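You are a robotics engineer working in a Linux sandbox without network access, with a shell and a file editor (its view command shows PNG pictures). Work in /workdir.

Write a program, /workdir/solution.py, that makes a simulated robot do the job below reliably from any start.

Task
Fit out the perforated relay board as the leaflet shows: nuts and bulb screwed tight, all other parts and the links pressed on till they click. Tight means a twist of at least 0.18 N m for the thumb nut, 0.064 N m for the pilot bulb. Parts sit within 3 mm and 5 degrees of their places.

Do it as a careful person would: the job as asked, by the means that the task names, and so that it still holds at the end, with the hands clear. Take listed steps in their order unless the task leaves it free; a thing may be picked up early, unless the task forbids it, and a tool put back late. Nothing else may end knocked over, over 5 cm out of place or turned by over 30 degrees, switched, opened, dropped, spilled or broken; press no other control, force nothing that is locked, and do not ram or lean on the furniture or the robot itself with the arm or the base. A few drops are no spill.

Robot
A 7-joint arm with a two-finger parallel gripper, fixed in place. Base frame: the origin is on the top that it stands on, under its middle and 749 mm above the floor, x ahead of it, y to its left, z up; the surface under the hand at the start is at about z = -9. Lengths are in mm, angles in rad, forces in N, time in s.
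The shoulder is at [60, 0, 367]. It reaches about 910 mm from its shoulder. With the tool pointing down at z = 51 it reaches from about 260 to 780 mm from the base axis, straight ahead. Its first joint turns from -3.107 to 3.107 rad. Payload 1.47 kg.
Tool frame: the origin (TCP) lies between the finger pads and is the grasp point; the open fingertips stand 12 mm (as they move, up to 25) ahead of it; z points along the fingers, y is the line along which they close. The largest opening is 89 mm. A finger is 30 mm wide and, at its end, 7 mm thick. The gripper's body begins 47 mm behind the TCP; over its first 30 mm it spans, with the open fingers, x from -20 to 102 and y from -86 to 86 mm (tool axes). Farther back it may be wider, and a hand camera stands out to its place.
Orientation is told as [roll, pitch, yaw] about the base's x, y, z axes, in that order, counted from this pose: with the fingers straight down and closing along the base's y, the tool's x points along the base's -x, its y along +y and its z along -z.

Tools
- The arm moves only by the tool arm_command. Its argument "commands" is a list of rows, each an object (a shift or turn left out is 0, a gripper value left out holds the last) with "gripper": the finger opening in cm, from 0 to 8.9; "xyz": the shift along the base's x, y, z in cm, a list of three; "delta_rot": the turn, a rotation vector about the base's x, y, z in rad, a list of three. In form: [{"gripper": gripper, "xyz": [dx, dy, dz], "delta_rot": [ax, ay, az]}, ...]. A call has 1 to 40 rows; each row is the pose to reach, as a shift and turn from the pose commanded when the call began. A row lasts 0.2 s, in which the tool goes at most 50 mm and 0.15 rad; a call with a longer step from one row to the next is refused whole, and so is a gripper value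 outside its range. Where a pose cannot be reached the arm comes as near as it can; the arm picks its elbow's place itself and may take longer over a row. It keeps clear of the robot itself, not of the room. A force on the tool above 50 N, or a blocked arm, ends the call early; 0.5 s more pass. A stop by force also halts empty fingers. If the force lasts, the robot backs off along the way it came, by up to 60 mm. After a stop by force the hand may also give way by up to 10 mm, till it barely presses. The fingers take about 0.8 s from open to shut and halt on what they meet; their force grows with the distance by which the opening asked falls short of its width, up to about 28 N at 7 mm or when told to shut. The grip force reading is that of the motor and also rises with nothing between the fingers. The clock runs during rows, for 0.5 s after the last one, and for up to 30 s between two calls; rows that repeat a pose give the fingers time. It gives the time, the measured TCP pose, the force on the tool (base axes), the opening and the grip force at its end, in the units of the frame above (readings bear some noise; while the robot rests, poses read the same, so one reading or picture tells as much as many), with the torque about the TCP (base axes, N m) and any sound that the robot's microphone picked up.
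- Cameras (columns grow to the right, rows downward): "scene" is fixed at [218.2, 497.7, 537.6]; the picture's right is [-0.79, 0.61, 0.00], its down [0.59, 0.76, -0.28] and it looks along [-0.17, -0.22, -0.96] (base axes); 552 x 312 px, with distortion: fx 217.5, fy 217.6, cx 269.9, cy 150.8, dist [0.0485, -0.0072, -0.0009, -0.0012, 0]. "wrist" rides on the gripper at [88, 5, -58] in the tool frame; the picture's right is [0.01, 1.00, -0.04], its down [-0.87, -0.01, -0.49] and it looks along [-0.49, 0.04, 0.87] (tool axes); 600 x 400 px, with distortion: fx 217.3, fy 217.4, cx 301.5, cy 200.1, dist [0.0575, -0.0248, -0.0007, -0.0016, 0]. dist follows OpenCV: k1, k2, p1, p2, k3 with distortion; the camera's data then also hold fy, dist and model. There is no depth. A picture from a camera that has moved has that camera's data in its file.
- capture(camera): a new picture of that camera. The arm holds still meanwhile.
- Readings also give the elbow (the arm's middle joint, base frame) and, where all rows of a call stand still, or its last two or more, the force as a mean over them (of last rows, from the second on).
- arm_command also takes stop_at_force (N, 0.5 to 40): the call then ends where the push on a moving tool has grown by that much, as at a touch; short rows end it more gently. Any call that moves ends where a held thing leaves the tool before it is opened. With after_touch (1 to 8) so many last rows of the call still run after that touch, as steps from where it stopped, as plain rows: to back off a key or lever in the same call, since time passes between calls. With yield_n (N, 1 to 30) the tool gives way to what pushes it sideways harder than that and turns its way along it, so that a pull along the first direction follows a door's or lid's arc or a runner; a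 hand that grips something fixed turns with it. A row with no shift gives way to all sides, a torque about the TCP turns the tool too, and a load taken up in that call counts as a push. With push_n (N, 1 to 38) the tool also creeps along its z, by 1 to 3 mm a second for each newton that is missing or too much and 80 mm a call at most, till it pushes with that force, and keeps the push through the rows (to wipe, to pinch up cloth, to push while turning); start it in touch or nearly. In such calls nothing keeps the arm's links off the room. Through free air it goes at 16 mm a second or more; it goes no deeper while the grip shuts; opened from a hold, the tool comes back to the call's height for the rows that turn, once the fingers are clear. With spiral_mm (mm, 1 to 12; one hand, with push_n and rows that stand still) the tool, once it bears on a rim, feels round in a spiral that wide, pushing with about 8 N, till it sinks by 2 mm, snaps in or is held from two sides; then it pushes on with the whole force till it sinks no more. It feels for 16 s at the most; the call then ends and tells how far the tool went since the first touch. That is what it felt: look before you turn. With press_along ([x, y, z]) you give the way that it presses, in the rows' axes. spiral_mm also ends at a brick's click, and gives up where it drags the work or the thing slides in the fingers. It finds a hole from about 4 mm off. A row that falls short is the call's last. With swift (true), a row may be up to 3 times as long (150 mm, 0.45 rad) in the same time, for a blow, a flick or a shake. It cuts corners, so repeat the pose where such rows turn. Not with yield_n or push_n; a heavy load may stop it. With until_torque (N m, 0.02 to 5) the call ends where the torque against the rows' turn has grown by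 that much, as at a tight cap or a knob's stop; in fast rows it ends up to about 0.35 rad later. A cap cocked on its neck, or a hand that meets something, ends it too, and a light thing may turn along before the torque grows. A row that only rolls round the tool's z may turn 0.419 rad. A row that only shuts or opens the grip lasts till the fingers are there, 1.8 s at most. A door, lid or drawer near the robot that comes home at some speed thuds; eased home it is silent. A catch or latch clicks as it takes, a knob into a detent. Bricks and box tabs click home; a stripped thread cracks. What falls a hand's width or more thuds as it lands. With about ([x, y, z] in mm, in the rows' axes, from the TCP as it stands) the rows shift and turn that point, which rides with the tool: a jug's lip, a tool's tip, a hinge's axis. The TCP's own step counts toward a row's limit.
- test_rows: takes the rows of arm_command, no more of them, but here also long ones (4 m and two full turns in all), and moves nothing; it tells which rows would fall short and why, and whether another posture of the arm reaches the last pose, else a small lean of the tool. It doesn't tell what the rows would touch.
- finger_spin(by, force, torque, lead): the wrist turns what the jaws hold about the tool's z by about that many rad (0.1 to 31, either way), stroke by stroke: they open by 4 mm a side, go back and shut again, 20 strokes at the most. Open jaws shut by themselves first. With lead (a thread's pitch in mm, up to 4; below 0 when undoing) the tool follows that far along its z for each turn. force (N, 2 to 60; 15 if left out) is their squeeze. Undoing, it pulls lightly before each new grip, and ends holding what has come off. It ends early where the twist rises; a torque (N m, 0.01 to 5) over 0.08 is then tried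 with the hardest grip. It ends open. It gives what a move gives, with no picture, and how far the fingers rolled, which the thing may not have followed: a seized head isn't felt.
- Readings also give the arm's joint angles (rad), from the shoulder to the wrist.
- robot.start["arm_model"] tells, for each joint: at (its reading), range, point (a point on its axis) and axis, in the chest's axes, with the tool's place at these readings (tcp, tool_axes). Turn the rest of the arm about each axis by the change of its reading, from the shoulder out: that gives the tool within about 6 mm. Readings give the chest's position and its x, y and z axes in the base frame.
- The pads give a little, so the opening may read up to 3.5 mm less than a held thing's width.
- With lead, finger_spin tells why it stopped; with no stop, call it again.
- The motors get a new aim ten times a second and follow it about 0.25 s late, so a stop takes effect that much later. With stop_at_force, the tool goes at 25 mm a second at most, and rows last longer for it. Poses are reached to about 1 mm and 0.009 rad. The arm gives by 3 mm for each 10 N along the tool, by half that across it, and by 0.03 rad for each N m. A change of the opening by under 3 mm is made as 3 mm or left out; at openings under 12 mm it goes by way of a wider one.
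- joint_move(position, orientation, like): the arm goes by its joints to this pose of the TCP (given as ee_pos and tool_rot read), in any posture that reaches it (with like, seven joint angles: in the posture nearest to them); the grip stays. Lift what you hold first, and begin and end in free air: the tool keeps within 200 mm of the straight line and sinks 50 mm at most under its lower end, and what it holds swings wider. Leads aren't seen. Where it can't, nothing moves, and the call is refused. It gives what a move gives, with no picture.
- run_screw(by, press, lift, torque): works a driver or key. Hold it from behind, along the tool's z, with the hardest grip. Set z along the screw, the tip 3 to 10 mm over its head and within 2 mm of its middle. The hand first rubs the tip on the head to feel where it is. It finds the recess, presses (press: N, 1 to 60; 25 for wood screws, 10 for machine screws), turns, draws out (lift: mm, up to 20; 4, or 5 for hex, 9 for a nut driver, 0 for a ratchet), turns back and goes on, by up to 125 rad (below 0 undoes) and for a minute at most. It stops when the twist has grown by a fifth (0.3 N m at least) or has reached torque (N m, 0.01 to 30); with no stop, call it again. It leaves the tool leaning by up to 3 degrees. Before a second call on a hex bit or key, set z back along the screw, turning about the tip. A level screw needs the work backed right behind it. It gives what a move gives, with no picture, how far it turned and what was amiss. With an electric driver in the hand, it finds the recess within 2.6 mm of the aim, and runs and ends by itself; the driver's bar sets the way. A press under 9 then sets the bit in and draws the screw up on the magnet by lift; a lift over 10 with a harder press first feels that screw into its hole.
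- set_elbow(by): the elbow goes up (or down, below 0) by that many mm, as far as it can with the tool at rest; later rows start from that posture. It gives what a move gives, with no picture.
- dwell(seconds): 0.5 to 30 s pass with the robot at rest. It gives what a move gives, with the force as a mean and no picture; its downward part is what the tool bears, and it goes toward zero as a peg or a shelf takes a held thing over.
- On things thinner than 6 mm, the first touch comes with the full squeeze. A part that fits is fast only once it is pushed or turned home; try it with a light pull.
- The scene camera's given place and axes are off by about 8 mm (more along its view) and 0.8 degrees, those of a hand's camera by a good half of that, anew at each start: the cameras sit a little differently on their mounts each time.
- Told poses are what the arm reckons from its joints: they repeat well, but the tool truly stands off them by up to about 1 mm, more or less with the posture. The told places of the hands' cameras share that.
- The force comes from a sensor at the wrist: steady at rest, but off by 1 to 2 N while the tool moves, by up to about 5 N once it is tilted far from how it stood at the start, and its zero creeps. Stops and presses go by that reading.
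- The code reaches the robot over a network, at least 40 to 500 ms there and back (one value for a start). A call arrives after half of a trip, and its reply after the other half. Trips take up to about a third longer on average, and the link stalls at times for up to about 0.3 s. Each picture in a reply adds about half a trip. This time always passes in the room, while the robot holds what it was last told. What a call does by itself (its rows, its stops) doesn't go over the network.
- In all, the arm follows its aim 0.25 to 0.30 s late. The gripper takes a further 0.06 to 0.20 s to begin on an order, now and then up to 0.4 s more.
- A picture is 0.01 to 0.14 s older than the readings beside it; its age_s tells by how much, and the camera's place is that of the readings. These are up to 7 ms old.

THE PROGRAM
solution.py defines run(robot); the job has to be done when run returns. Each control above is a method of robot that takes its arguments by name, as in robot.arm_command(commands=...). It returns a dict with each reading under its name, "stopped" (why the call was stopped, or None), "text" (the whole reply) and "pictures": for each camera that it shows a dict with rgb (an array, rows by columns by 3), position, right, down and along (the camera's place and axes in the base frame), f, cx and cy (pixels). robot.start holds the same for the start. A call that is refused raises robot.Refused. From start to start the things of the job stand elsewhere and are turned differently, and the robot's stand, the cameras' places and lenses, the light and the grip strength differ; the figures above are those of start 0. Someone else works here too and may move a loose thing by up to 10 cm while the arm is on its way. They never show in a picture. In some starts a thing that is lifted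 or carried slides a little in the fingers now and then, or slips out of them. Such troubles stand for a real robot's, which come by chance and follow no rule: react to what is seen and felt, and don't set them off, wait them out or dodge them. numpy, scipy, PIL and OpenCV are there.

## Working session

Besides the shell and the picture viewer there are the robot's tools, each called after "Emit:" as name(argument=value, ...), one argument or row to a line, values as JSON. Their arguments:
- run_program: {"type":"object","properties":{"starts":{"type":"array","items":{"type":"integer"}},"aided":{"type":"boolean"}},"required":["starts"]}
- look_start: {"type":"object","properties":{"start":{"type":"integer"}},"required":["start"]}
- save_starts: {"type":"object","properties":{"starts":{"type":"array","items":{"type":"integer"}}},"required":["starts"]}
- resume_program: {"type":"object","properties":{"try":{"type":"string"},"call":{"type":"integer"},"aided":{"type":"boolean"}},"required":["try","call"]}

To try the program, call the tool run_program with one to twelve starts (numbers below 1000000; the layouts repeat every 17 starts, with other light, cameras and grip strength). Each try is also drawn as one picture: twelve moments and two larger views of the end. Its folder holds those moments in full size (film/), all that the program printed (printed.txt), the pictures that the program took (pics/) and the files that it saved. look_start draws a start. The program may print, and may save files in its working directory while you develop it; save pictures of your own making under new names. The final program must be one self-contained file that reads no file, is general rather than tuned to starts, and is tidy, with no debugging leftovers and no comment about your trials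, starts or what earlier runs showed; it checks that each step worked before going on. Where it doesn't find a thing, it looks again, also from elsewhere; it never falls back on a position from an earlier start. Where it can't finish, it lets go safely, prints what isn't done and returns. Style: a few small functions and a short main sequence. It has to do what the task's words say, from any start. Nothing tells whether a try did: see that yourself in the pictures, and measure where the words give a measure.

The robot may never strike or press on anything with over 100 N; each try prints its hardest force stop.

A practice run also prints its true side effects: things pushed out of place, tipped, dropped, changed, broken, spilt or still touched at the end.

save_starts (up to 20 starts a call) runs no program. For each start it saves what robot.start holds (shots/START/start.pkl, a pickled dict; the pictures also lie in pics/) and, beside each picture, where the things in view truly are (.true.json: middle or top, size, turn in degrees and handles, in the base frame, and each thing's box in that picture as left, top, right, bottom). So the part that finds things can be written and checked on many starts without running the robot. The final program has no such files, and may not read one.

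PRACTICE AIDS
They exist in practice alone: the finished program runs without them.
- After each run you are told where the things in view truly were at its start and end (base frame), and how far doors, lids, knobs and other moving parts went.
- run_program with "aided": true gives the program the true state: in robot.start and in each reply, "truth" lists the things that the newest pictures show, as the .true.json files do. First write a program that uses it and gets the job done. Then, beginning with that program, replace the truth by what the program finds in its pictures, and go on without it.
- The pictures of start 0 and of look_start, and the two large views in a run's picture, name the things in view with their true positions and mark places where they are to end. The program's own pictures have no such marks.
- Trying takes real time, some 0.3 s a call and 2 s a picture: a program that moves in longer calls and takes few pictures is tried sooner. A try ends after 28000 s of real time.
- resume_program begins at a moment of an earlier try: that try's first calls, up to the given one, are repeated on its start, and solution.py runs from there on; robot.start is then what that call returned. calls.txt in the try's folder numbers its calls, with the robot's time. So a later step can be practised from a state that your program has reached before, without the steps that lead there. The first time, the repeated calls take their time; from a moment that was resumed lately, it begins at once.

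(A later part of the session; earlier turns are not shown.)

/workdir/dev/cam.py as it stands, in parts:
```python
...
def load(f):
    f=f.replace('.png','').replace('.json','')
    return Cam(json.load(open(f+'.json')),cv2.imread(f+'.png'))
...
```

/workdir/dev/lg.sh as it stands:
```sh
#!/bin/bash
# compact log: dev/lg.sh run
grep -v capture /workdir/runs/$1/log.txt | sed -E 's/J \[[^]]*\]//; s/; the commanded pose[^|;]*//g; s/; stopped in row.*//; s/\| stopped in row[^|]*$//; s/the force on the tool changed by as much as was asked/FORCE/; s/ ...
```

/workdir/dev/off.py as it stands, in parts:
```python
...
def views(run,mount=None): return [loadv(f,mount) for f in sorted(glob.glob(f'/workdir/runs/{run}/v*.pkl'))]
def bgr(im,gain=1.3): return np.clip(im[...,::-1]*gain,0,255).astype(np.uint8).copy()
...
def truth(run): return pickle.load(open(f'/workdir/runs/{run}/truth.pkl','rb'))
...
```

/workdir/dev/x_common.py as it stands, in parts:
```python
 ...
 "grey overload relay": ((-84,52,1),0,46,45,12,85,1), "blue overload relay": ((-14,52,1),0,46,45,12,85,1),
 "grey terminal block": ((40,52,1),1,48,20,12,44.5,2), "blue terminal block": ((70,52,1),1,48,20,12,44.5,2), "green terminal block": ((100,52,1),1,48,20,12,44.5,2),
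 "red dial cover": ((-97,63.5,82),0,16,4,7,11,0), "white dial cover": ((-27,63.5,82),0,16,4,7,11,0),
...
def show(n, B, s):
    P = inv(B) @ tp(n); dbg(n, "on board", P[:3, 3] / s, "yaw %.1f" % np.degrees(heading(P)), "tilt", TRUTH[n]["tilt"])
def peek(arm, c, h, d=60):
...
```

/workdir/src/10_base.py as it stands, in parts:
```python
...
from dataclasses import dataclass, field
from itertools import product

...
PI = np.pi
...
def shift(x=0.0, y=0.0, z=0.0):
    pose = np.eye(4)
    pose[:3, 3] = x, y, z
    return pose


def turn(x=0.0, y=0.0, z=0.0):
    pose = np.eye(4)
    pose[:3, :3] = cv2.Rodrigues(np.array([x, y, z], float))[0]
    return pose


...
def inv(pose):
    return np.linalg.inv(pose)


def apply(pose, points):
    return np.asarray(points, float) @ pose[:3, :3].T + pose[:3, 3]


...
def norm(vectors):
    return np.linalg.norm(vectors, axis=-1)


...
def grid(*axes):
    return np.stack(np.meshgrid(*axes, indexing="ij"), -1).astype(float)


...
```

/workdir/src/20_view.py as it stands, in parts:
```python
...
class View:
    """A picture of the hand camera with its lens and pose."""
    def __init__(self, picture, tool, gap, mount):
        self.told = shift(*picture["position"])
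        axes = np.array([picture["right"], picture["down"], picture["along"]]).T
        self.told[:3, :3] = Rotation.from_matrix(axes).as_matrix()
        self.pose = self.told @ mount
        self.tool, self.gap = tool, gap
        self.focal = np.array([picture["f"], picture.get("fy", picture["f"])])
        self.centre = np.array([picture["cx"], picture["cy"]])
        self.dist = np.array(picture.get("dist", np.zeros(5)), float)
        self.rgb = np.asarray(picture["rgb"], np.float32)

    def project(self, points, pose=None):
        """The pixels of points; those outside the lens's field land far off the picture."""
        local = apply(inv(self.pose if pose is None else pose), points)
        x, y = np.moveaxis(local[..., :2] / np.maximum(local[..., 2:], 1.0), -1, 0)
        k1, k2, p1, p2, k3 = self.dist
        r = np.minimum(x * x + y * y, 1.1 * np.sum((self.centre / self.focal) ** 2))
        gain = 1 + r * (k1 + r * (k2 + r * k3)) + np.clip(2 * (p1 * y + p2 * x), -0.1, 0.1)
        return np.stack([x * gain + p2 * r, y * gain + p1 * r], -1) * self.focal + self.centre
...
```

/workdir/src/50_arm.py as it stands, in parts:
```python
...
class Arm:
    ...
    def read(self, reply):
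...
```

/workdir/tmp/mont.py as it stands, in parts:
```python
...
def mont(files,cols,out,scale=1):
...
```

```bash
cd /workdir && dev/lg.sh 014_start12 | grep -vE "goal|force=8" | grep -E "#|force=|push_n|heard|finger_" | sed -E 's/-> \[[^]]*\] \[[^]]*\]//; s/n([0-9]+) \[[^]]*\] \[[^]]*\]/n\1/; s/ g [0-9.]+ [0-9.]+//; s/mean None//; s/ on board//; s/terminal //' | awk '/left/{printf "%s", $0; next} {printf "\n%s", $0}' | cut -c1-260 | head -112
```

```text
 # ===== grey overload relay
 # grey overload relay [-83.93 51.87 17.38] yaw 0.4 tilt 0
15 526.0 n12 stop_at_force=4  F [-0.1 0.3 0.9] [-0.02 -0.01 -0.01] | row 8: FORCE # left 6.3 off [-0.45 0.76] [-0.03 0.14 0.07] 
16 543.2 n3 push_n=10 spiral_mm=3  F [2.9 0.0 6.9] [-0.04 -0.24 -0.01] | | ; went: [-4.0, -0.1, -0.7] # left 5.0 off [ 1.73 -2.94] [ 1.35 -0.15 0.36] mean [-0.21, -0.38, 6.44]
 # grey overload relay [-83. 50.09 2.96] yaw -0.6 tilt 3
18 545.5 n8 push_n=14 yield_n=2  F [0.6 0.1 13.2] [-0.06 -0.08 -0.01] | |  # left 3.6 off [ 1.18 -2.22] [ 1.35 -0.21 -0.55] mean [1.3, 0.29, 12.1]
19 547.7 n8 push_n=24 yield_n=2  F [0.3 -0.3 20.4] [-0.03 0.21 0.07] | | ; heard: snap # left 0.5 off [ 0.35 -1.2 ] [ 0.54 -1.07 -0.72] mean [-0.25, 0.48, 20.46] # left 0.5 off [ 0.33 -1.56] [ 0.54 -0.73 -0.61] 
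 # grey overload relay [-83.4 50.97 -0.13] yaw 0.4 tilt 2
 # ===== blue overload relay
 # blue overload relay [-14.7 51.95 17.41] yaw 0.4 tilt 0
37 571.9 n12 stop_at_force=4  F [0.4 -0.1 0.2] [-0.06 0.01 -0.02] | row 7: FORCE # left 7.5 off [ 0.16 -0.1 ] [ 0.26 0.36 -0.21] 
38 589.0 n3 push_n=10 spiral_mm=3  F [6.2 -0.1 3.8] [-0.1 -0.41 -0.01] | | ; went: [-3.1, -0.3, -0.7] # left 5.9 off [ 1.91 -2.09] [ 0.66 1.4 -0.16] mean [0.54, -1.05, 6.55]
 # blue overload relay [-12.76 50.69 5.06] yaw 0.4 tilt 2
40 591.2 n16 stop_at_force=14  F [-0.7 0.5 2.6] [-0.02 0.0 -0.02] | row 7: FORCE # left 4.6 off [ 0.8 -1. ] [ 0.89 1.28 -0.17] 
41 593.8 n16 stop_at_force=24  F [0.1 -0.5 4.4] [-0.11 -0.03 -0.02] | row 10: FORCE # left 3.7 off [ 0.69 -0.02] [ 0.78 1.45 -0.17] 
42 597.6 n16 stop_at_force=36  F [-6.1 2.8 32.3] [-0.27 0.35 0.06] | | heard: snap # left -3.2 off [0.36 0.94] [ 0.55 1.74 -0.05]  # left -3.1 off [0.45 0.99] [ 0.66 1.74 -0.17] 
 # blue overload relay [-13.8 52.46 -0.09] yaw 0.4 tilt 0
 # ===== blue block
 # blue block [69.24 52.18 17.45] yaw 0.4 tilt 0
61 624.3 n12 stop_at_force=4  F [0.1 0.3 0.8] [-0.04 -0.02 0.0] | row 10: FORCE # left 1.9 off [0.37 0.27] [-0.04 -0.09 -0.14] 
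 # blue block [70.14 52.69 2. ] yaw 0.4 tilt 0
63 626.1 n16 stop_at_force=14  F [-0.5 0.5 1.9] [-0.04 -0.02 -0.01] | row 6: FORCE # left 1.9 off [0.39 0.63] [-0.04 -0.09 -0.14] 
64 628.5 n16 stop_at_force=24  F [0.1 0.8 -0.2] [-0.06 0.01 0.0] | row 9: FORCE| heard: snap  # left 0.7 off [-0.28 0.58] [ 0.08 0.14 -0.26] 
 # blue block [70.14 52.69 -0.06] yaw 0.4 tilt 0
 # ===== green block
 # green block [99.27 51.9 11.28] yaw -0.6 tilt 0
81 651.1 n12 stop_at_force=4  F [0.2 0.2 0.6] [-0.06 -0.01 -0.01] | row 6: FORCE # left 8.0 off [0.39 0.59] [-0.04 0.26 -0.14] 
82 658.9 n3 push_n=10 spiral_mm=3  F [0.4 0.5 0.8] [-0.01 0.0 -0.01] | row 3: SANK| ; went: [-0.6, -1.0, 0.1]  # left 7.8 off [1.69 0.54] [ 0.07 -0.78 -0.77] mean [-0.41, -0.38, 8.0]
 # green block [100.16 52.42 2.02] yaw 0.4 tilt 1
84 661.2 n8 push_n=14 yield_n=2  F [-0.9 1.1 12.2] [0.0 -0.01 -0.01] | |  # left 7.6 off [1.7 1.12] [-0.15 -0.66 -0.66] mean [-1.34, 1.71, 13.26]
85 663.4 n8 push_n=24 yield_n=2  F [-1.6 1.0 23.4] [0.02 0.19 -0.01] | | ; heard: snap # left 6.7 off [0.7 0.65] [-0.04 -0.49 -0.66] mean [-2.21, 1.93, 22.82] # left 6.8 off [0.75 0.56] [-0.04 -0.49 -0.66] 
 # green block [99.64 53.3 -0.04] yaw 0.4 tilt 0
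 # ===== red dial cover
 # red dial cover [-97.22 63.1 93.56] yaw -90.6 tilt 0
104 690.7 n9 stop_at_force=4  F [0.5 0.4 0.2] [-0.05 0.02 -0.01] | row 8: FORCE # left 0.8 off [-0.83 0.66] [-0.03 0.14 0.07] 
 # red dial cover [-97.74 63.98 82.23] yaw -90.6 tilt 0
106 693.3 n16 stop_at_force=14  F [0.0 -0.6 0.8] [-0.07 0.0 -0.01] | row 9: FORCE| heard: snap  # left -0.6 off [-0.62 1.48] [ 0.09 -0.09 0.07] 
 # red dial cover [-97.74 63.98 80.17] yaw -90.6 tilt 1
 # ===== white dial cover
 # white dial cover [-27.47 62.29 92.56] yaw -0.6 tilt 0
123 715.4 n9 stop_at_force=4  F [-0.2 0.2 0.8] [-0.05 0.03 -0.01] | row 7: FORCE # left 1.4 off [-0.62 0.48] [ 0.15 0.14 -0.04] 
 # white dial cover [-27.99 63.17 81.24] yaw -0.6 tilt 1
125 717.7 n8 push_n=14 yield_n=2  F [-1.8 -0.2 14.0] [-0.07 0.06 -0.01] | |  # left 0.9 off [-0.79 1.55] [0.26 0.59 0.07] mean [-2.03, 0.66, 13.44]
126 719.9 n8 push_n=24 yield_n=2  F [-1.5 1.0 22.7] [-0.07 0.09 -0.02] | | ; heard: snap # left -0.2 off [-0.34 1.58] [0.26 0.88 0.07] mean [-2.62, 0.98, 22.54] # left 0.1 off [-0.01 0.03] [ 0.26 0.88 -0.04] 
 # white dial cover [-27.1 63.69 80.21] yaw -0.6 tilt 0
 # ===== blue link
 # blue link [-83.23 47.43 89.46] yaw -0.6 tilt 1
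144 744.1 n12 stop_at_force=4  F [0.0 0.2 0.7] [-0.01 0.0 0.0] | row 10: FORCE # left 1.4 off [0.01 0.48] [-0.08 0.03 0.17] 
 # blue link [-83.23 47.42 74.01] yaw 0.4 tilt 0
146 746.5 n16 stop_at_force=14  F [0.1 0.3 0.1] [0.03 -0.01 0.0] | row 9: FORCE| heard: snap  # left -0.1 off [-0.61 0.35] [0.04 0.03 0.05] 
 # blue link [-84.11 46.9 72.98] yaw 0.4 tilt 1
 # ===== yellow link
 # yellow link [-13.49 46.62 90.52] yaw 0.4 tilt 1
163 767.8 n12 stop_at_force=4  F [-0.2 0.2 0.8] [-0.02 0.01 -0.01] | row 11: FORCE # left 0.7 off [0.29 0.58] [ 0.26 -0.14 0.05] 
 # yellow link [-14. 47.5 74.04] yaw 0.4 tilt 1
165 770.1 n8 push_n=14 yield_n=2  F [-0.8 1.1 13.7] [0.03 0.11 0.0] | | ; heard: snap # left -0.4 off [0.01 0.65] [-0.08 0.09 0.05] mean [-2.65, 1.34, 13.23] # left -0.5 off [ 0.02 -0.74] [-0.08 0.09 -0.06] 
 # yellow link [-14.37 46.09 71.99] yaw 0.4 tilt 0
 # ===== red link
 # red link [-92.05 27.89 51.37] yaw 0.4 tilt 0
183 791.4 n12 stop_at_force=4  F [0.0 0.4 -0.4] [-0.05 0.01 -0.01] | row 3: FORCE # left 12.5 off [0.24 0.47] [ 0.04 0.09 -0.12] 
184 808.4 n3 push_n=10 spiral_mm=3  F [0.5 -4.0 8.1] [-0.16 -0.15 -0.03] | | ; went: [-0.4, 0.5, -0.5] # left 12.0 off [-0.22 0.08] [-0.6 0.37 1.66] mean [-1.31, 0.95, 7.46]
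 # red link [-92.05 27.89 46.22] yaw -1.6 tilt 1
186 810.5 n16 stop_at_force=14  F [-0.3 0.1 0.3] [-0.05 -0.02 -0.01] | row 7: FORCE # left 12.0 off [-0.39 0.56] [-0.94 0.25 1.6 ] 
187 812.8 n16 stop_at_force=24  F [0.0 0.5 -0.4] [-0.05 0.01 -0.01] | row 9: FORCE # left 11.7 off [-0.31 0.61] [-1.34 0.24 1.49] 
188 815.9 n16 stop_at_force=36  F [-0.3 0.4 0.2] [-0.01 0.01 -0.01] | row 12: FORCE # left 11.7 off [-0.13 0.71] [-1.06 0.47 1.55] 
 # red link [-92.56 28.77 35.92] yaw 0.4 tilt 1
 # ===== green link
 # green link [-6.22 28.16 51.41] yaw 0.4 tilt 1
205 836.4 n12 stop_at_force=4  F [0.1 0.4 -0.6] [-0.02 0.04 -0.01] | row 3: FORCE # left 12.1 off [-0.35 -0.32] [ 0.21 -0.2 0.05] 
206 853.4 n3 push_n=10 spiral_mm=3  F [1.5 3.6 4.7] [-0.01 -0.1 0.04] | | ; went: [-0.5, -1.9, -0.1] # left 12.0 off [1.58 0.35] [-0.48 0.38 -1.32] mean [-1.15, 0.13, 7.49]
 # green link [-5.33 28.68 47.29] yaw 1.4 tilt 1
208 855.7 n8 push_n=14 yield_n=2  F [-0.9 2.3 13.6] [-0.1 -0.16 0.03] | |  # left 11.9 off [1.17 0.45] [-0.59 0.21 -0.46] mean [-1.73, 2.89, 13.58]
209 857.9 n8 push_n=24 yield_n=2  F [-2.0 1.5 24.0] [-0.22 -0.29 -0.02] | |  # left 11.5 off [0.43 0.14] [-1.57 0.27 -0.46] mean [-2.75, 2.4, 23.39]
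210 860.1 n8 push_n=36 yield_n=2  F [-0.8 0.7 34.3] [-0.28 -0.43 -0.01] | |  # left 11.1 off [ 0.46 -0.31] [-2.77 0.27 -0.51] mean [-3.32, 1.88, 34.79] # left 12.1 off [ 1.01 -4.4 ] [-1.45 0.1 -0.52] 
 # green link [-6.06 25.86 34.93] yaw 0.4 tilt 2
 # ===== fuse base
 # fuse base [-118.8 -60.72 14.34] yaw -0.6 tilt 0
228 885.1 n11 stop_at_force=4  F [0.0 0.4 -0.9] [-0.02 0.03 -0.01] | row 7: FORCE # left 5.1 off [ 0.39 -0.14] [ 0.09 -0.04 0.07] 
 # fuse base [-118.27 -61.61 4.05] yaw -0.6 tilt 0
230 887.6 n16 stop_at_force=14  F [-1.4 0.1 0.2] [-0.04 0.0 -0.01] | row 9: FORCE # left 1.5 off [ 0.55 -0.63] [ 0.09 -0.15 0.07] 
231 890.0 n16 stop_at_force=24  F [-0.9 0.4 -0.6] [-0.04 0.01 0.03] | row 9: FORCE| heard: snap  # left 0.3 off [ 0.53 -0.99] [ 0.09 -0.15 -0.04] 
 # fuse base [-117.75 -62.5 -0.07] yaw 0.4 tilt 0
 # ===== safety breaker
 # safety breaker [-46.75 -61.38 14.38] yaw 0.4 tilt 0
248 916.0 n11 stop_at_force=4  F [-0.7 1.0 -0.9] [-0.06 -0.02 -0.01] | row 9: FORCE # left 2.1 off [ 0.08 -0.18] [-0.14 0.19 0.07] 
 # safety breaker [-46.23 -62.27 0.99] yaw 0.4 tilt 0
250 918.4 n8 push_n=14 yield_n=2  F [-0.9 0.5 12.0] [0.0 0.14 -0.02] | | ; heard: snap # left 0.7 off [ 0.35 -0.25] [-0.26 -0.04 0.07] mean [-2.35, 0.44, 12.17] # left 0.7 off [ 0.35 -0.25] [-0.26 0.08 0.07] 
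 # safety breaker [-46.23 -62.27 -0.04] yaw 0.4 tilt 0
 # ===== surface switch
 # surface switch [ 29.88 -61.72 14.41] yaw 0.4 tilt 0
268 944.8 n11 stop_at_force=4  F [-0.7 0.3 -0.6] [0.01 -0.01 -0.01] | row 9: FORCE # left 1.6 off [ 0.17 -0.02] [ 0.15 0.08 -0.15] 
 # surface switch [ 29.89 -61.73 1.03] yaw 0.4 tilt 0
270 946.3 n16 stop_at_force=14  F [-0.1 0.3 0.0] [0.0 0.0 -0.01] | row 4: FORCE # left 1.6 off [ 0.27 -0.19] [ 0.15 0.08 -0.04] 
271 947.6 n16 stop_at_force=24  F [1.2 0.9 -2.7] [-0.05 0.08 -0.03] | row 4: FORCE| heard: snap  # left 0.3 off [ 0.22 -0.1 ] [ 0.09 -0.04 -0.04] 
 # surface switch [ 29.89 -61.73 -0. ] yaw -0.6 tilt 0
 # ===== batten lampholder
 # batten lampholder [108.98 -64.21 9.3 ] yaw -0.6 tilt 0
289 974.6 n11 stop_at_force=4  F [-0.5 0.8 2.9] [-0.04 0.04 -0.01] | row 6: FORCE # left 6.7 off [0.42 1.37] [-0.03 -0.32 0.25] 
290 976.7 n3 push_n=10 spiral_mm=3  F [-0.3 0.0 2.2] [-0.01 0.04 -0.01] | row 3: SANK| ; went: [0.3, 0.2, -0.9] ; heard: snap  # left 5.6 off [0.18 0.99] [-0.31 -0.04 0.25] mean [-0.11, 0.84, 7.53]
 # batten lampholder [109.71 -61.4 0.03] yaw -0.6 tilt 0
 # batten lampholder [109.71 -61.4 0.03] yaw -0.6 tilt 0
 # ===== pilot bulb
 # REFUSED joint_move it found no way there; nothing moved
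 # pilot bulb [109.7 -61.38 36.07] yaw 29.4 tilt 0
309 1002.9 n14 stop_at_force=4  F [0.3 0.8 0.0] [0.02 -0.04 -0.02] | row 12: FORCE| heard: pop  # left 0.2 off [ 0.52 -0.39] [-0.03 0.14 -0.04] 
 # pilot bulb [110.23 -62.28 16.51] yaw 30.4 tilt 0
311 1049.7 finger_ by=25 torque=0.1 lead=2.0  F [-0.2 0.4 -0.5] [0.0 -0.01 -0.01] | the twist at the wrist rose to the torque asked for | ; heard: snap ; fingers rolled: 10.367 ; strokes: 6 ; stopped: the twist at the wrist rose to the torque asked for # left 
 # pilot bulb [110.23 -62.28 16.51] yaw 30.4 tilt 0
 # ===== fuse carrier
 # fuse carrier [-118.65 -63.01 24.64] yaw 0.4 tilt 0
327 1070.3 n12 stop_at_force=4  F [-0.1 0.0 0.8] [-0.02 0.0 -0.01] | row 4: FORCE # left 10.9 off [0.02 0.48] [-0.03 -0.04 -0.15] 
```

View /workdir/runs/014_start12/film.png

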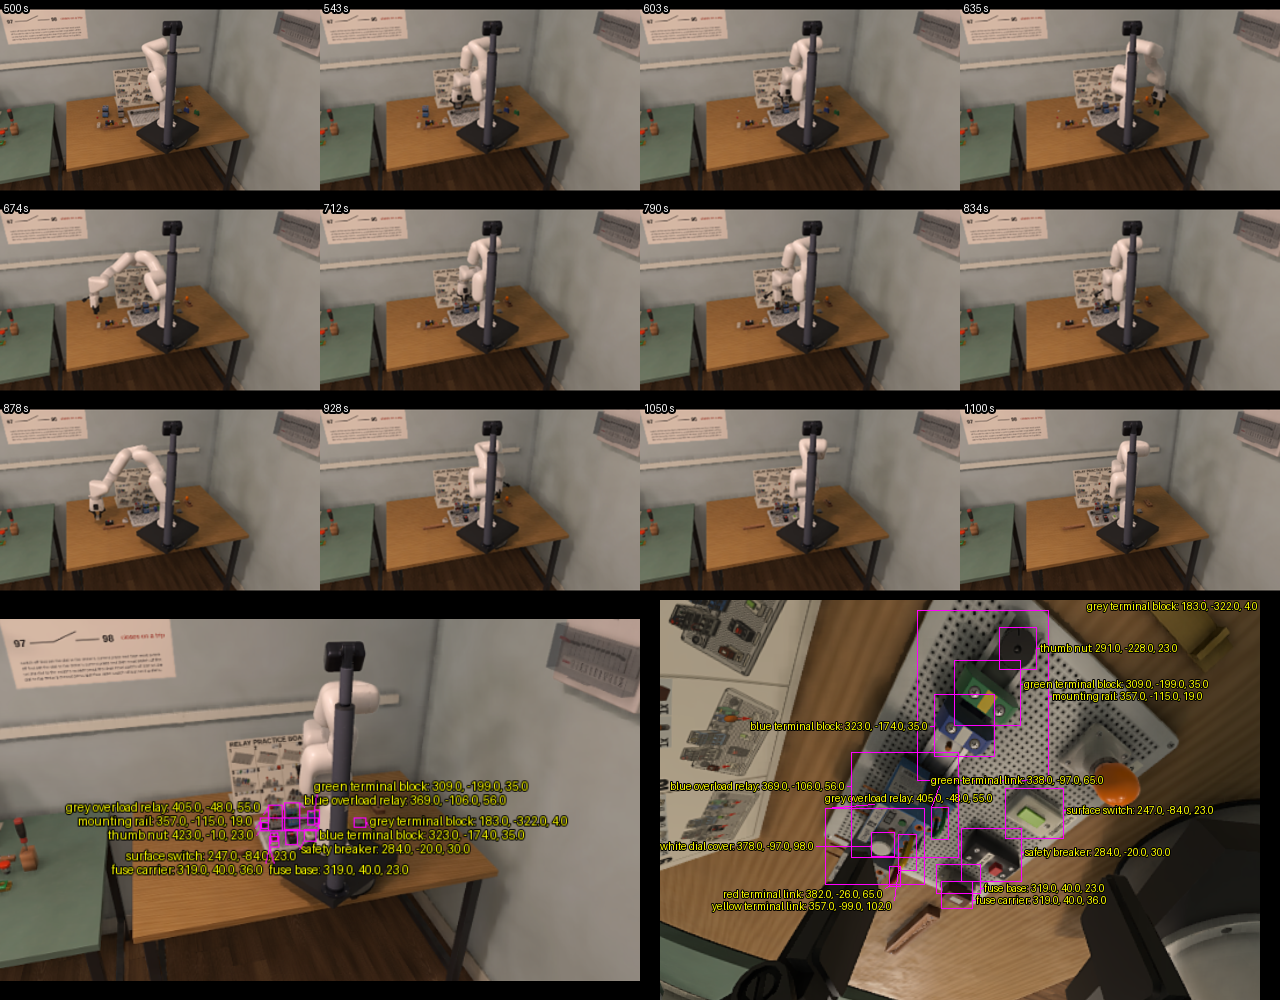

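```bash
cd /workdir
dev/lg.sh 014_start12 | sed -n '/= pilot bulb/,$p' | sed -E 's/ on board//; s/terminal //' | cut -c1-300 | sed -n '8,60p'; python3 -c "
exec(open('dev/off.py').read())
V=views('014_start12'); d={int(v.file[-8:-4]):v for v in V}; print(list(d)[-24:])
k=list(d)
mont([bgr(d[i].rgb,1.3) for i in k[-14:-12]+k[-11:-10]+k[-7:-6]+k[-3:-1]],3,'tmp/a.png',1)
"
```

```text
305 997.0 n17 [-25.6 337.1 -22.1] [-0. -0. 0.52] -> [207.7 -150.6 102.6] [0.0 0.003 2.611] F [-0.1 0.5 -0.2] [-0.02 0.0 -0.01] g 27.3 28.0 | | 
 # REFUSED joint_move it found no way there; nothing moved
306 998.3 set_elb by=150 -> [207.7 -150.8 102.7] [0.0 0.005 2.611] F [0.0 0.5 -0.4] [-0.03 0.04 -0.01] g 27.3 27.8 | | out of reach, approached as far as the arm can: row 1
 # pilot bulb [109.7 -61.38 36.07] yaw 29.4 tilt 0
308 999.9 n3 [-0.4 -0.1 -3.8] [ 0. 0. -0.] -> [206.6 -151.2 98.8] [0.0 0.003 2.611] F [0.0 0.5 -0.3] [-0.02 0.02 -0.01] g 27.3 27.7 | | 
 # goal [ 207.3 -150.95 83.39]
309 1002.9 n14 [ 0. 0. -20.] [0. 0. 0.] stop_at_force=4 -> [206.7 -151.2 83.6] [0.0 0.003 2.611] F [0.3 0.8 0.0] [0.02 -0.04 -0.02] g 27.3 27.8 | row 12: FORCE| heard: pop 
 # left 0.2 off [ 0.52 -0.39] [-0.03 0.14 -0.04] mean None
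 # pilot bulb [110.23 -62.28 16.51] yaw 30.4 tilt 0
311 1049.7 finger_ by=25 torque=0.1 lead=2.0 -> [207.9 -151.2 79.0] [-0.002 -0.007 2.524] F [-0.2 0.4 -0.5] [0.0 -0.01 -0.01] g 40.6 0.0 | the twist at the wrist rose to the torque asked for | ; heard: snap ; fingers rolled: 10.367 ; strokes: 6 ; stopped: the twist at the wrist rose to the torque as
 # left -4.4 off [-0.08 0.64] [ 0.1 -0.43 4.95] mean [-0.13, 0.4, -0.45]
312 1051.7 n7 [ 0. 0. 50.] [ 0. 0. -0.] -> [207.3 -150.9 128.8] [-0.002 -0.007 2.524] F [0.0 0.4 -0.3] [-0.01 0.02 -0.01] g 40.6 0.0 | | 
 # pilot bulb [110.23 -62.28 16.51] yaw 30.4 tilt 0
 # ===== fuse carrier
314 1055.4 n15 [ -19.6 -311. -31.5] [-0.01 -0. 0.09] g3.34 -> [188.2 -462.5 97.6] [0.002 0.001 2.623] F [-0.2 0.4 -0.2] [-0.01 0.01 -0.01] g 33.1 0.0 | | 
316 1056.9 n4 [ -0.1 0.2 -35.1] [ 0. -0. -0.] g3.34 -> [188.3 -462.0 61.9] [0.002 0.0 2.623] F [-0.4 0.4 -0.4] [-0.01 -0.03 -0.01] g 33.1 0.1 | | 
317 1058.7 n6 [ -0.1 0. -16.5] [ 0. -0. -0.] stop_at_force=8 -> [187.8 -462.4 45.8] [0.002 0.0 2.623] F [0.0 0.5 -0.4] [-0.03 0.02 0.0] g 33.1 0.0 | | 
319 1060.2 n1 [ 0.1 0.1 -0. ] [ 0. -0. -0.] g0.0 -> [187.8 -462.4 45.9] [0.002 0.0 2.614] F [-0.1 0.7 0.0] [-0.04 -0.01 -0.02] g 19.1 28.0 | | 
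321 1061.9 n5 [ 0.1 0.1 25. ] [ 0. -0. 0.] -> [187.6 -461.2 71.0] [0.002 0.0 2.614] F [-0.3 0.2 -0.5] [0.02 -0.02 -0.02] g 19.1 28.1 | | 
322 1063.1 n3 [ 0.1 -0.2 44.9] [ 0. -0. 0.] -> [188.1 -461.9 116.0] [0.002 0.0 2.614] F [0.1 0.5 -0.5] [-0.01 0.03 -0.01] g 19.1 27.4 | | 
324 1067.7 n19 [131.5 501.9 -39.9] [ 0. -0. -0.01] -> [319.6 40.1 75.8] [0.0 0.0 2.613] F [-0.1 0.4 -0.4] [-0.01 0.01 -0.01] g 19.1 28.3 | | 
 # fuse carrier [-118.65 -63.01 24.64] yaw 0.4 tilt 0
326 1069.0 n3 [-0. -0. -3.9] [ 0. -0. -0.] -> [319.8 39.8 72.0] [0.0 0.0 2.613] F [0.1 0.4 -0.2] [0.0 0.03 -0.01] g 19.1 28.2 | | 
 # goal [319.51 39.96 59.4 ]
327 1070.3 n12 [ 0. 0. -17.] [-0. -0. -0.] stop_at_force=4 -> [319.9 39.7 70.3] [0.0 0.0 2.613] F [-0.1 0.0 0.8] [-0.02 0.0 -0.01] g 19.1 27.5 | row 4: FORCE
 # left 10.9 off [0.02 0.48] [-0.03 -0.04 -0.15] mean None
328 1078.8 n3 [0. 0. 0.] [0. 0. 0.] push_n=10 spiral_mm=3 -> [319.6 40.0 67.7] [0.01 0.011 2.604] F [-0.5 -1.4 3.6] [-0.09 0.02 -0.01] g 19.1 27.4 | row 3: SANK| ; went: [-0.6, 0.4, -2.4] 
 # left 8.3 off [-0.09 0.06] [-0.6 0.59 0.36] mean [-0.5, 0.14, 7.33]
 # fuse carrier [-117.76 -62.49 16.4 ] yaw -0.6 tilt 1
330 1081.1 n8 [0. 0. 0.] [-0. -0. -0.] push_n=14 yield_n=2 -> [319.5 39.8 66.2] [0.009 0.012 2.604] F [-1.6 -0.6 13.8] [-0.06 0.06 0.01] g 19.1 27.9 | | 
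 # left 6.8 off [0.14 0.08] [-0.54 0.65 0.36] mean [-2.24, -0.44, 12.92]
331 1083.3 n8 [0. 0. 0.] [ 0. -0. 0.] push_n=24 yield_n=2 -> [319.5 39.4 62.4] [0.002 0.007 2.604] F [-3.1 1.1 25.8] [-0.05 0.16 -0.03] g 19.1 28.0 | | ; heard: snap
 # left 3.0 off [0.49 0.28] [-0.14 0.37 0.36] mean [-2.12, -0.05, 21.12]
332 1084.3 n2 [0. 0. 7.2] [-0. 0. 0.] -> [319.4 39.2 62.5] [0.0 0.005 2.606] F [3.8 1.7 -3.3] [-0.01 -0.14 0.01] g 19.1 28.3 | | 
 # left 3.1 off [0.71 0.29] [-0.03 0.25 0.25] mean None
333 1085.7 n1 [0. 0. 0.] [ 0. -0. -0.] g2.31 -> [319.2 39.2 62.4] [0.0 0.005 2.606] F [0.0 0.4 0.0] [-0.01 0.03 -0.01] g 23.0 0.1 | | 
334 1087.7 n7 [ 0. 0. 50.] [ 0. -0. -0.] -> [317.7 39.6 112.0] [0.005 -0.005 2.606] F [-0.6 0.4 -0.8] [0.0 -0.04 -0.02] g 23.0 0.0 | | 
 # fuse carrier [-117.75 -62.49 11.26] yaw -0.6 tilt 0
336 1090.3 n9 [ 14.7 -135.8 70.8] [0. 0. 0.2] g8.8 -> [331.8 -97.1 183.0] [0.005 -0.009 2.799] F [-0.2 0.4 0.0] [-0.01 -0.01 0.0] g 87.8 0.1 | | 
338 1093.8 n14 [36.5 43.8 0.1] [ 0. -0. 1.17] g8.8 -> [368.6 -52.8 182.9] [0.003 -0.005 -2.318] F [-0.2 0.4 -0.2] [-0.01 -0.01 -0.01] g 87.8 0.1 | | 
340 1099.3 n24 [ -64.3 -102.3 -0. ] [ 0. -0. -2.39] g8.8 -> [304.5 -155.4 183.0] [0.002 -0.005 1.581] F [0.0 0.3 -0.1] [0.03 0.03 -0.01] g 87.8 0.0 | | 
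 # mounting rail [ 0.03 52.09 -1.12] yaw 0.4 tilt 0
 # thumb nut 0 [ 289.39 -131.39 -16.32] yaw -18.6 tilt 0
 # thumb nut 1 [329.51 -69.6 -16.34] yaw 5.4 tilt 0
 # grey overload relay [-84.44 52.75 -0.13] yaw 0.4 tilt 1
 # blue overload relay [-14.17 51.05 -0.09] yaw 0.4 tilt 2
 # grey block [274.57 5.6 -16.41] yaw 175.4 tilt 90
 # blue block [70.14 52.69 -0.06] yaw 0.4 tilt 0
 # green block [99.64 53.3 -0.04] yaw 0.4 tilt 0
 # red dial cover [-96.85 64.51 80.17] yaw -90.6 tilt 1
 # white dial cover [-26.95 61.4 81.24] yaw -0.6 tilt 2
 # blue link [-83.75 48.31 72.98] yaw -0.6 tilt 1
 # yellow link [-14.21 43.79 73.02] yaw -0.6 tilt 2
[276, 279, 281, 284, 287, 291, 294, 296, 299, 301, 304, 307, 310, 313, 315, 318, 320, 323, 325, 329, 335, 337, 339, 341]
```

View /workdir/tmp/a.png

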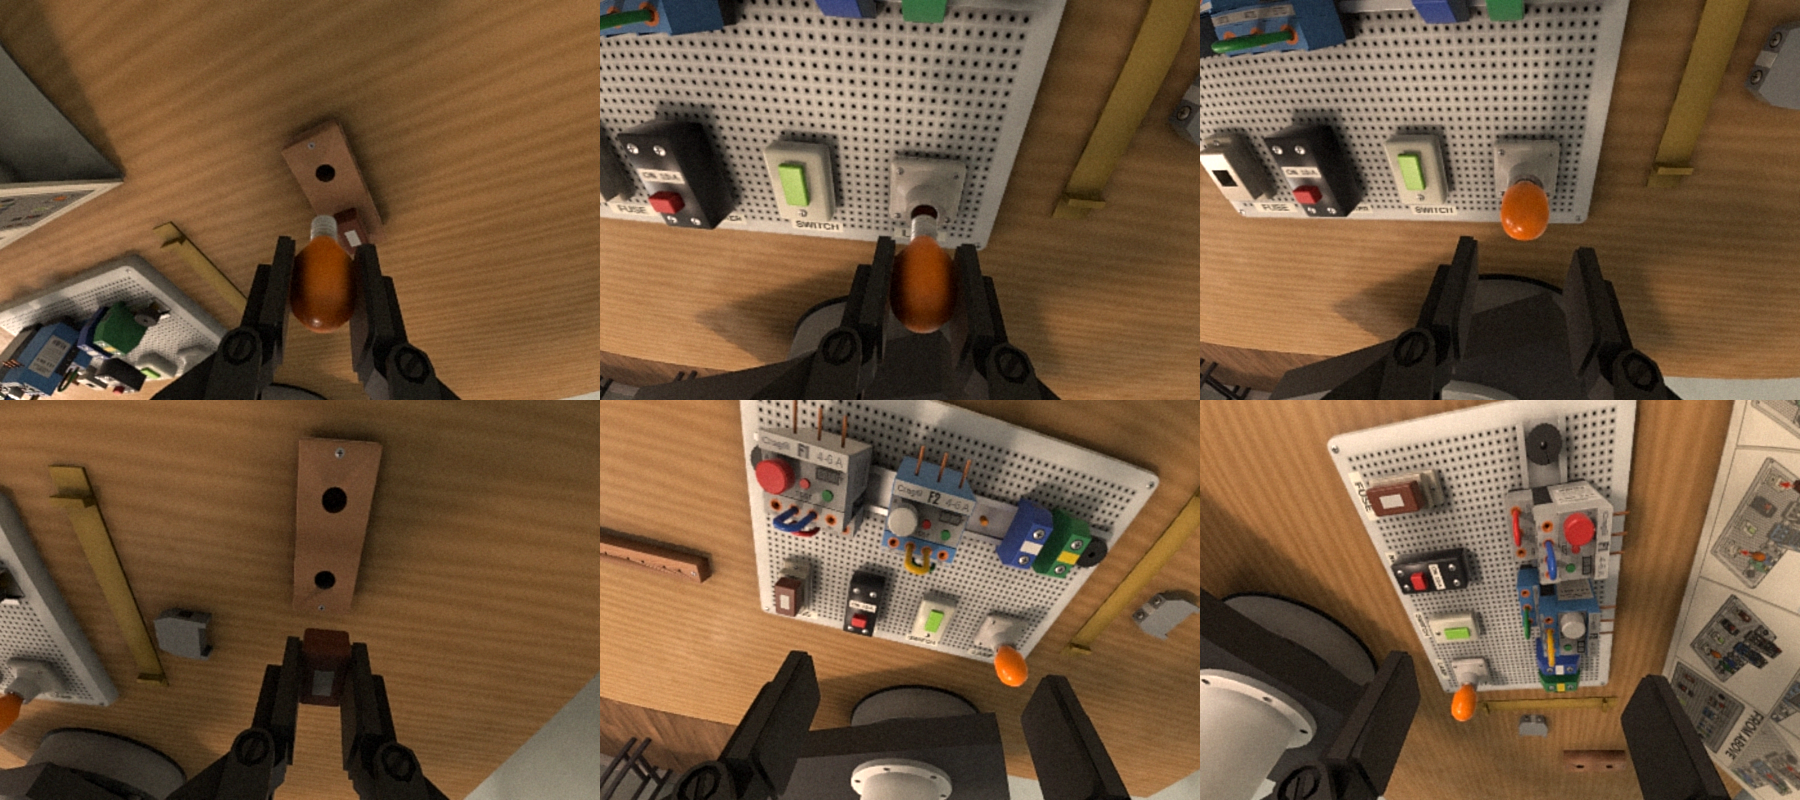

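```bash
cd /workdir
python3 -c "
exec(open('dev/off.py').read())
ims=[]
for n in [0,1,2,3,4,5,6,7,8]:
    V=views('011_start%d'%n); ims+=[bgr(V[10].rgb,1)]
mont(ims,3,'tmp/a.png',1)
"
```

```text
(no output)
```

View /workdir/tmp/a.png

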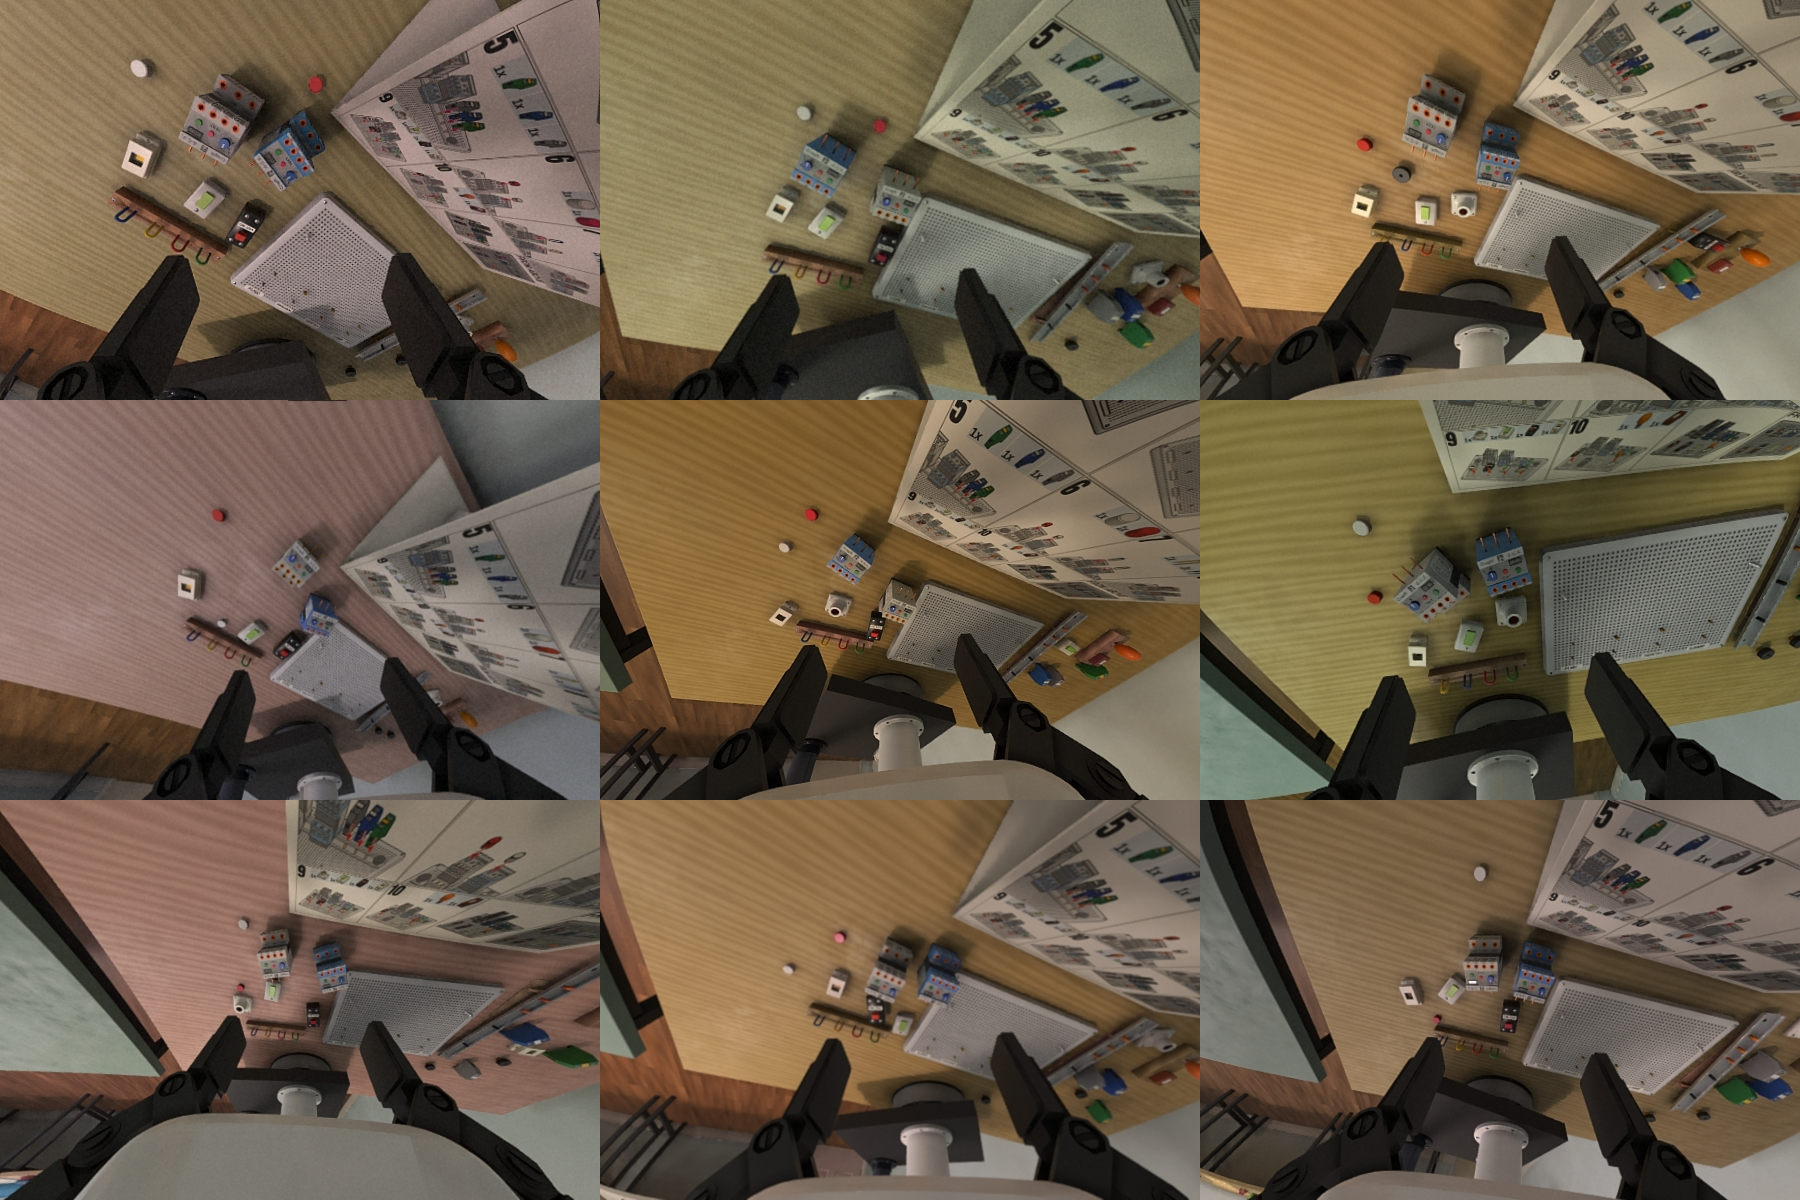

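```bash
cd /workdir && cat > src/15_parts.py <<'E'


# ---------------------------------------------------------------- the parts, at their nominal size

COLOURS = {  # red, green and blue against the board's grey
    "grey": (.85, .87, .88), "steel": (.8, .85, .9), "slate": (.68, .7, .72), "black": (.25, .25, .26),
    "cream": (1.2, 1.17, 1.05), "white": (1.2, 1.2, 1.18), "sky": (.42, .7, 1.05), "blue": (.22, .38, .9),
    "green": (.22, .65, .33), "lime": (.8, 1.15, .4), "yellow": (1.15, .95, .2), "orange": (1.3, .6, .15),
    "red": (1.05, .22, .22), "brown": (.52, .24, .2), "brass": (.7, .5, .15), "wood": (.8, .55, .4)}


class Solid:
    """A convex body of one colour."""

    def __init__(self, colour, corners):
        self.colour, self.corners = colour, np.reshape(corners, (-1, 3)).astype(float)
        self.planes = np.unique(ConvexHull(self.corners).equations.round(4), axis=0)

    def hit(self, origins, rays):
        """How far each ray goes to the solid (inf if it misses), and the normal there."""
        slopes = rays @ self.planes[:, :3].T + 1e-9
        lengths = -(origins @ self.planes[:, :3].T + self.planes[:, 3]) / slopes
        entries = np.where(slopes < 0, lengths, 0)
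        entry, leave = entries.max(-1), np.where(slopes > 0, lengths, np.inf).min(-1)
        return np.where(entry < leave, entry, np.inf), self.planes[entries.argmax(-1), :3]


def box(colour, *spans):
    """A box from its three spans; a single number is half of a centred span."""
    return Solid(colour, list(product(*(span if np.ndim(span) else (-span, span) for span in spans))))


def spun(colour, outline, x=0, y=0):
    """A body of revolution from pairs of radius and height."""
    return Solid(colour, [(x + r * np.cos(a), y + r * np.sin(a), z) for r, z in outline for a in np.arange(20) * PI / 10])


def peg(colour, radius, low, high, x=0, y=0):
    return spun(colour, [(radius, low), (radius, high)], x, y)


def relay(colour):
    return [box("black", 22, 30, (0, 9)), box(colour, 22.7, (-11.5, 31), (9, 81)), box(colour, 22.7, (-31, -17.5), (9, 42)),
            box("black", 22.8, (-17.5, -6), (9, 52)), box("grey", 22.5, (2, 22.5), (80, 81.3)),
            box("grey", 22.7, (22.5, 31), (81, 83)), peg("blue", 5.2, 81, 85, -13, 11.5), peg("red", 3, 81, 84, .8, 11),
            peg("green", 3.4, 81, 84, 13.3, 8), box("black", (7, 18.5), (15.5, 21.5), (81, 81.8)),
            *(peg(ring, radius, z, z + rise, x, y) for ring, radius, rise in (("orange", 3.6, .8), ("black", 1.7, .9))
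              for xs, y, z in (((-15.4, -5.1, 5.1, 15.4), -5, 81), ((-16, 0, 16), -24.5, 42)) for x in xs),
            *(box("wood", (x - 1, x + 1), (31, 45), (65, 67)) for x in (-12, 1.3, 14.6))]


def block(colour, label):
    body = [(x, side * y, z) for x in (-7.5, 7.5) for side in (-1, 1) for y, z in ((24, 6.5), (24, 30), (17, 43.8))]
    return [Solid(colour, body), box(colour, 7.5, (18, 24), (0, 7)), box(colour, 7.5, (-24, -18), (0, 7)),
            box(label, 6.8, 4.2, (43, 44.2)), *(peg("slate", 4, 43, 44.5, 0, y) for y in (-10.6, 10.6))]


def link(colour, half):
    bend = [shift(z=34.8 - half) @ turn(y=-a) for a in np.linspace(0, PI, 7)]
    ring = [(half + 2.1 * np.cos(a), 2.1 * np.sin(a), 0) for a in np.arange(8) * PI / 4]
    rings = [apply(pose, ring) for pose in [shift(z=9), *bend, shift(z=9) @ turn(y=PI)]]
    return [*(Solid(colour, pair) for pair in zip(rings, rings[1:])), *(peg("wood", 1.3, 0, 9, x) for x in (-half, half))]


RAIL = [box("steel", 150, 13.5, (0, 1)),
        *(box("steel", 150, (side * 12.5, side * y), (z, 7.5)) for side in (-1, 1) for y, z in ((13.5, 0), (17.5, 6.5))),
        *(peg("black", 2.7, 1, 13.5, x) for x in (-84, -14)), *(peg("orange", 2.7, 1, 13.5, x) for x in (40, 70, 100))]
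NUT = [peg("black", 12.3, 8, 18), peg("brass", 6.5, 0, 8)]
FUSE_BASE = [box("cream", 13, 28, (0, 10.5)), box("brass", 7.5, 6.7, (10, 11)),
             *(box("cream", 12.5, (side * 6.7, side * 20.5), (10, 21)) for side in (-1, 1)),
             *(box("cream", (side * 7.5, side * 12.5), 7, (10, 21)) for side in (-1, 1)),
             *(peg("slate", 2.4, 10, 11.5, 0, y) for y in (-24, 24))]
BREAKER = [box("black", 16.5, 33, (0, 26)), box("red", 6.5, (-13.6, -2.6), (26, 35)), box("white", 13.5, (3, 11), (25, 26.3)),
           *(peg("slate", 2.7, 26, 27, x, y) for x in (-8, 8) for y in (-25, 25))]
SWITCH = [box("cream", 17.5, 26, (0, 17)), box("lime", 6.4, (-8.4, 19), (17, 22)), peg("black", 2.4, 17, 17.8, 0, -17.6)]
LAMPHOLDER = [box("cream", 23, 23, (0, 10)), spun("cream", [(18, 10), (12, 17)]), peg("cream", 11.2, 17, 32),
              peg("black", 7.3, 31, 32.1), *(peg("slate", 2.4, 10, 11, x, y) for x in (-17, 17) for y in (-17, 17))]
BULB = [spun("orange", [(6.5, 19), (11, 29), (13.4, 37), (14, 44), (12.8, 51), (9.5, 56.5), (4, 59.6)]), peg("steel", 6, 0, 19)]
CARRIER = [box("brown", 10, 18, (9, 24.6)), box("white", 3.8, 9, (24, 24.9)), peg("brass", 5, 0, 9)]
E
cat > src/30_fit.py <<'E'


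# ---------------------------------------------------------------- matching shapes to pictures

def frame_of(view, solids, pose, margin):
    """The corners of the picture's part that holds the solids."""
    pixels = view.project(apply(pose, np.vstack([solid.corners for solid in solids])))
    return np.clip([pixels.min(0) - margin, pixels.max(0) + margin + 1], 0, view.rgb.shape[1::-1]).astype(int)


def draw(view, solids, pose, frame, fine):
    """The depth, colour number and normal of the solids in a frame of the view, at fine samples a pixel."""
    (left, top), (right, bottom) = frame
    camera = inv(pose) @ view.pose
    rays = cv2.resize(view.rays[top:bottom, left:right], None, fx=fine, fy=fine) @ camera[:3, :3].T
    depth, colours, normals = np.full(rays.shape[:2], np.inf), np.full(rays.shape[:2], -1), np.zeros(rays.shape)
    for solid in solids:
        (x0, y0), (x1, y1) = (np.clip(frame_of(view, [solid], pose, 3), *frame) - frame[0]) * fine
        window = np.s_[y0:y1, x0:x1]
        length, normal = solid.hit(camera[:3, 3], rays[window])
        nearer = length < depth[window]
        depth[window][nearer], normals[window][nearer] = length[nearer], normal[nearer]
        colours[window][nearer] = list(COLOURS).index(solid.colour)
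    return depth, colours, normals
E
python3 - <<'E'
s=open('/workdir/src/20_view.py').read()
s=s.replace('''        self.rgb = np.asarray(picture["rgb"], np.float32)
''','''        self.rgb = np.asarray(picture["rgb"], np.float32)

    @cached_property
    def rays(self):
        """For each pixel, its point at a depth of 1 in the camera's frame."""
        pixels = grid(*map(range, self.rgb.shape[:2]))[..., ::-1]
        flat = cv2.undistortPoints(((pixels - self.centre) / self.focal).reshape(-1, 1, 2), np.eye(3), self.dist)
        return np.insert(flat.reshape(pixels.shape), 2, 1, 2).astype(np.float32)
''')
open('/workdir/src/20_view.py','w').write(s)
s=open('/workdir/src/10_base.py').read()
s=s.replace("from itertools","from functools import cached_property\nfrom itertools")
open('/workdir/src/10_base.py','w').write(s)
E
cat > tmp/t1.py <<'E'
exec(open('dev/off.py').read())
for n in range(17):
    p=pickle.load(open(f'shots/{n}/start.pkl','rb'))['pictures']['wrist']; v=View(p,None,0,np.eye(4))
    e=norm(v.project(apply(v.pose,v.rays*100))-grid(range(400),range(600))[...,::-1]); print(n,v.focal[0],v.dist[:2]*100,e.max().round(3),end=' | ')
E
python3 tmp/t1.py
```

```text
0 217.3 [ 5.75 -2.48] 2.277 | 1 201.6 [ 7.49 -2.3 ] 5.428 | 2 180.9 [ 9.62 -2.15] 0.404 | 3 155.5 [3.54 0.12] 0.423 | 4 158.0 [ 5.36 -0.82] 0.009 | 5 217.7 [ 4.98 -2.19] 5.705 | 6 144.5 [3.91 0.26] 1.815 | 7 181.9 [ 8.47 -1.99] 0.273 | 8 172.4 [ 3.85 -0.96] 2.59 | 9 235.6 [ 3.58 -2.29] 11.834 | 10 137.3 [ 8.07 -0.99] 0.28 | 11 175.1 [ 2.89 -0.63] 0.001 | 12 257.3 [ 3.44 -2.94] 10.983 | 13 172.2 [4.57 0.55] 1.638 | 14 177.4 [ 6.92 -1.71] 0.175 | 15 223.6 [10.   -3.91] 0.649 | 16 175.6 [4.21 0.54] 0.891 | 
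```

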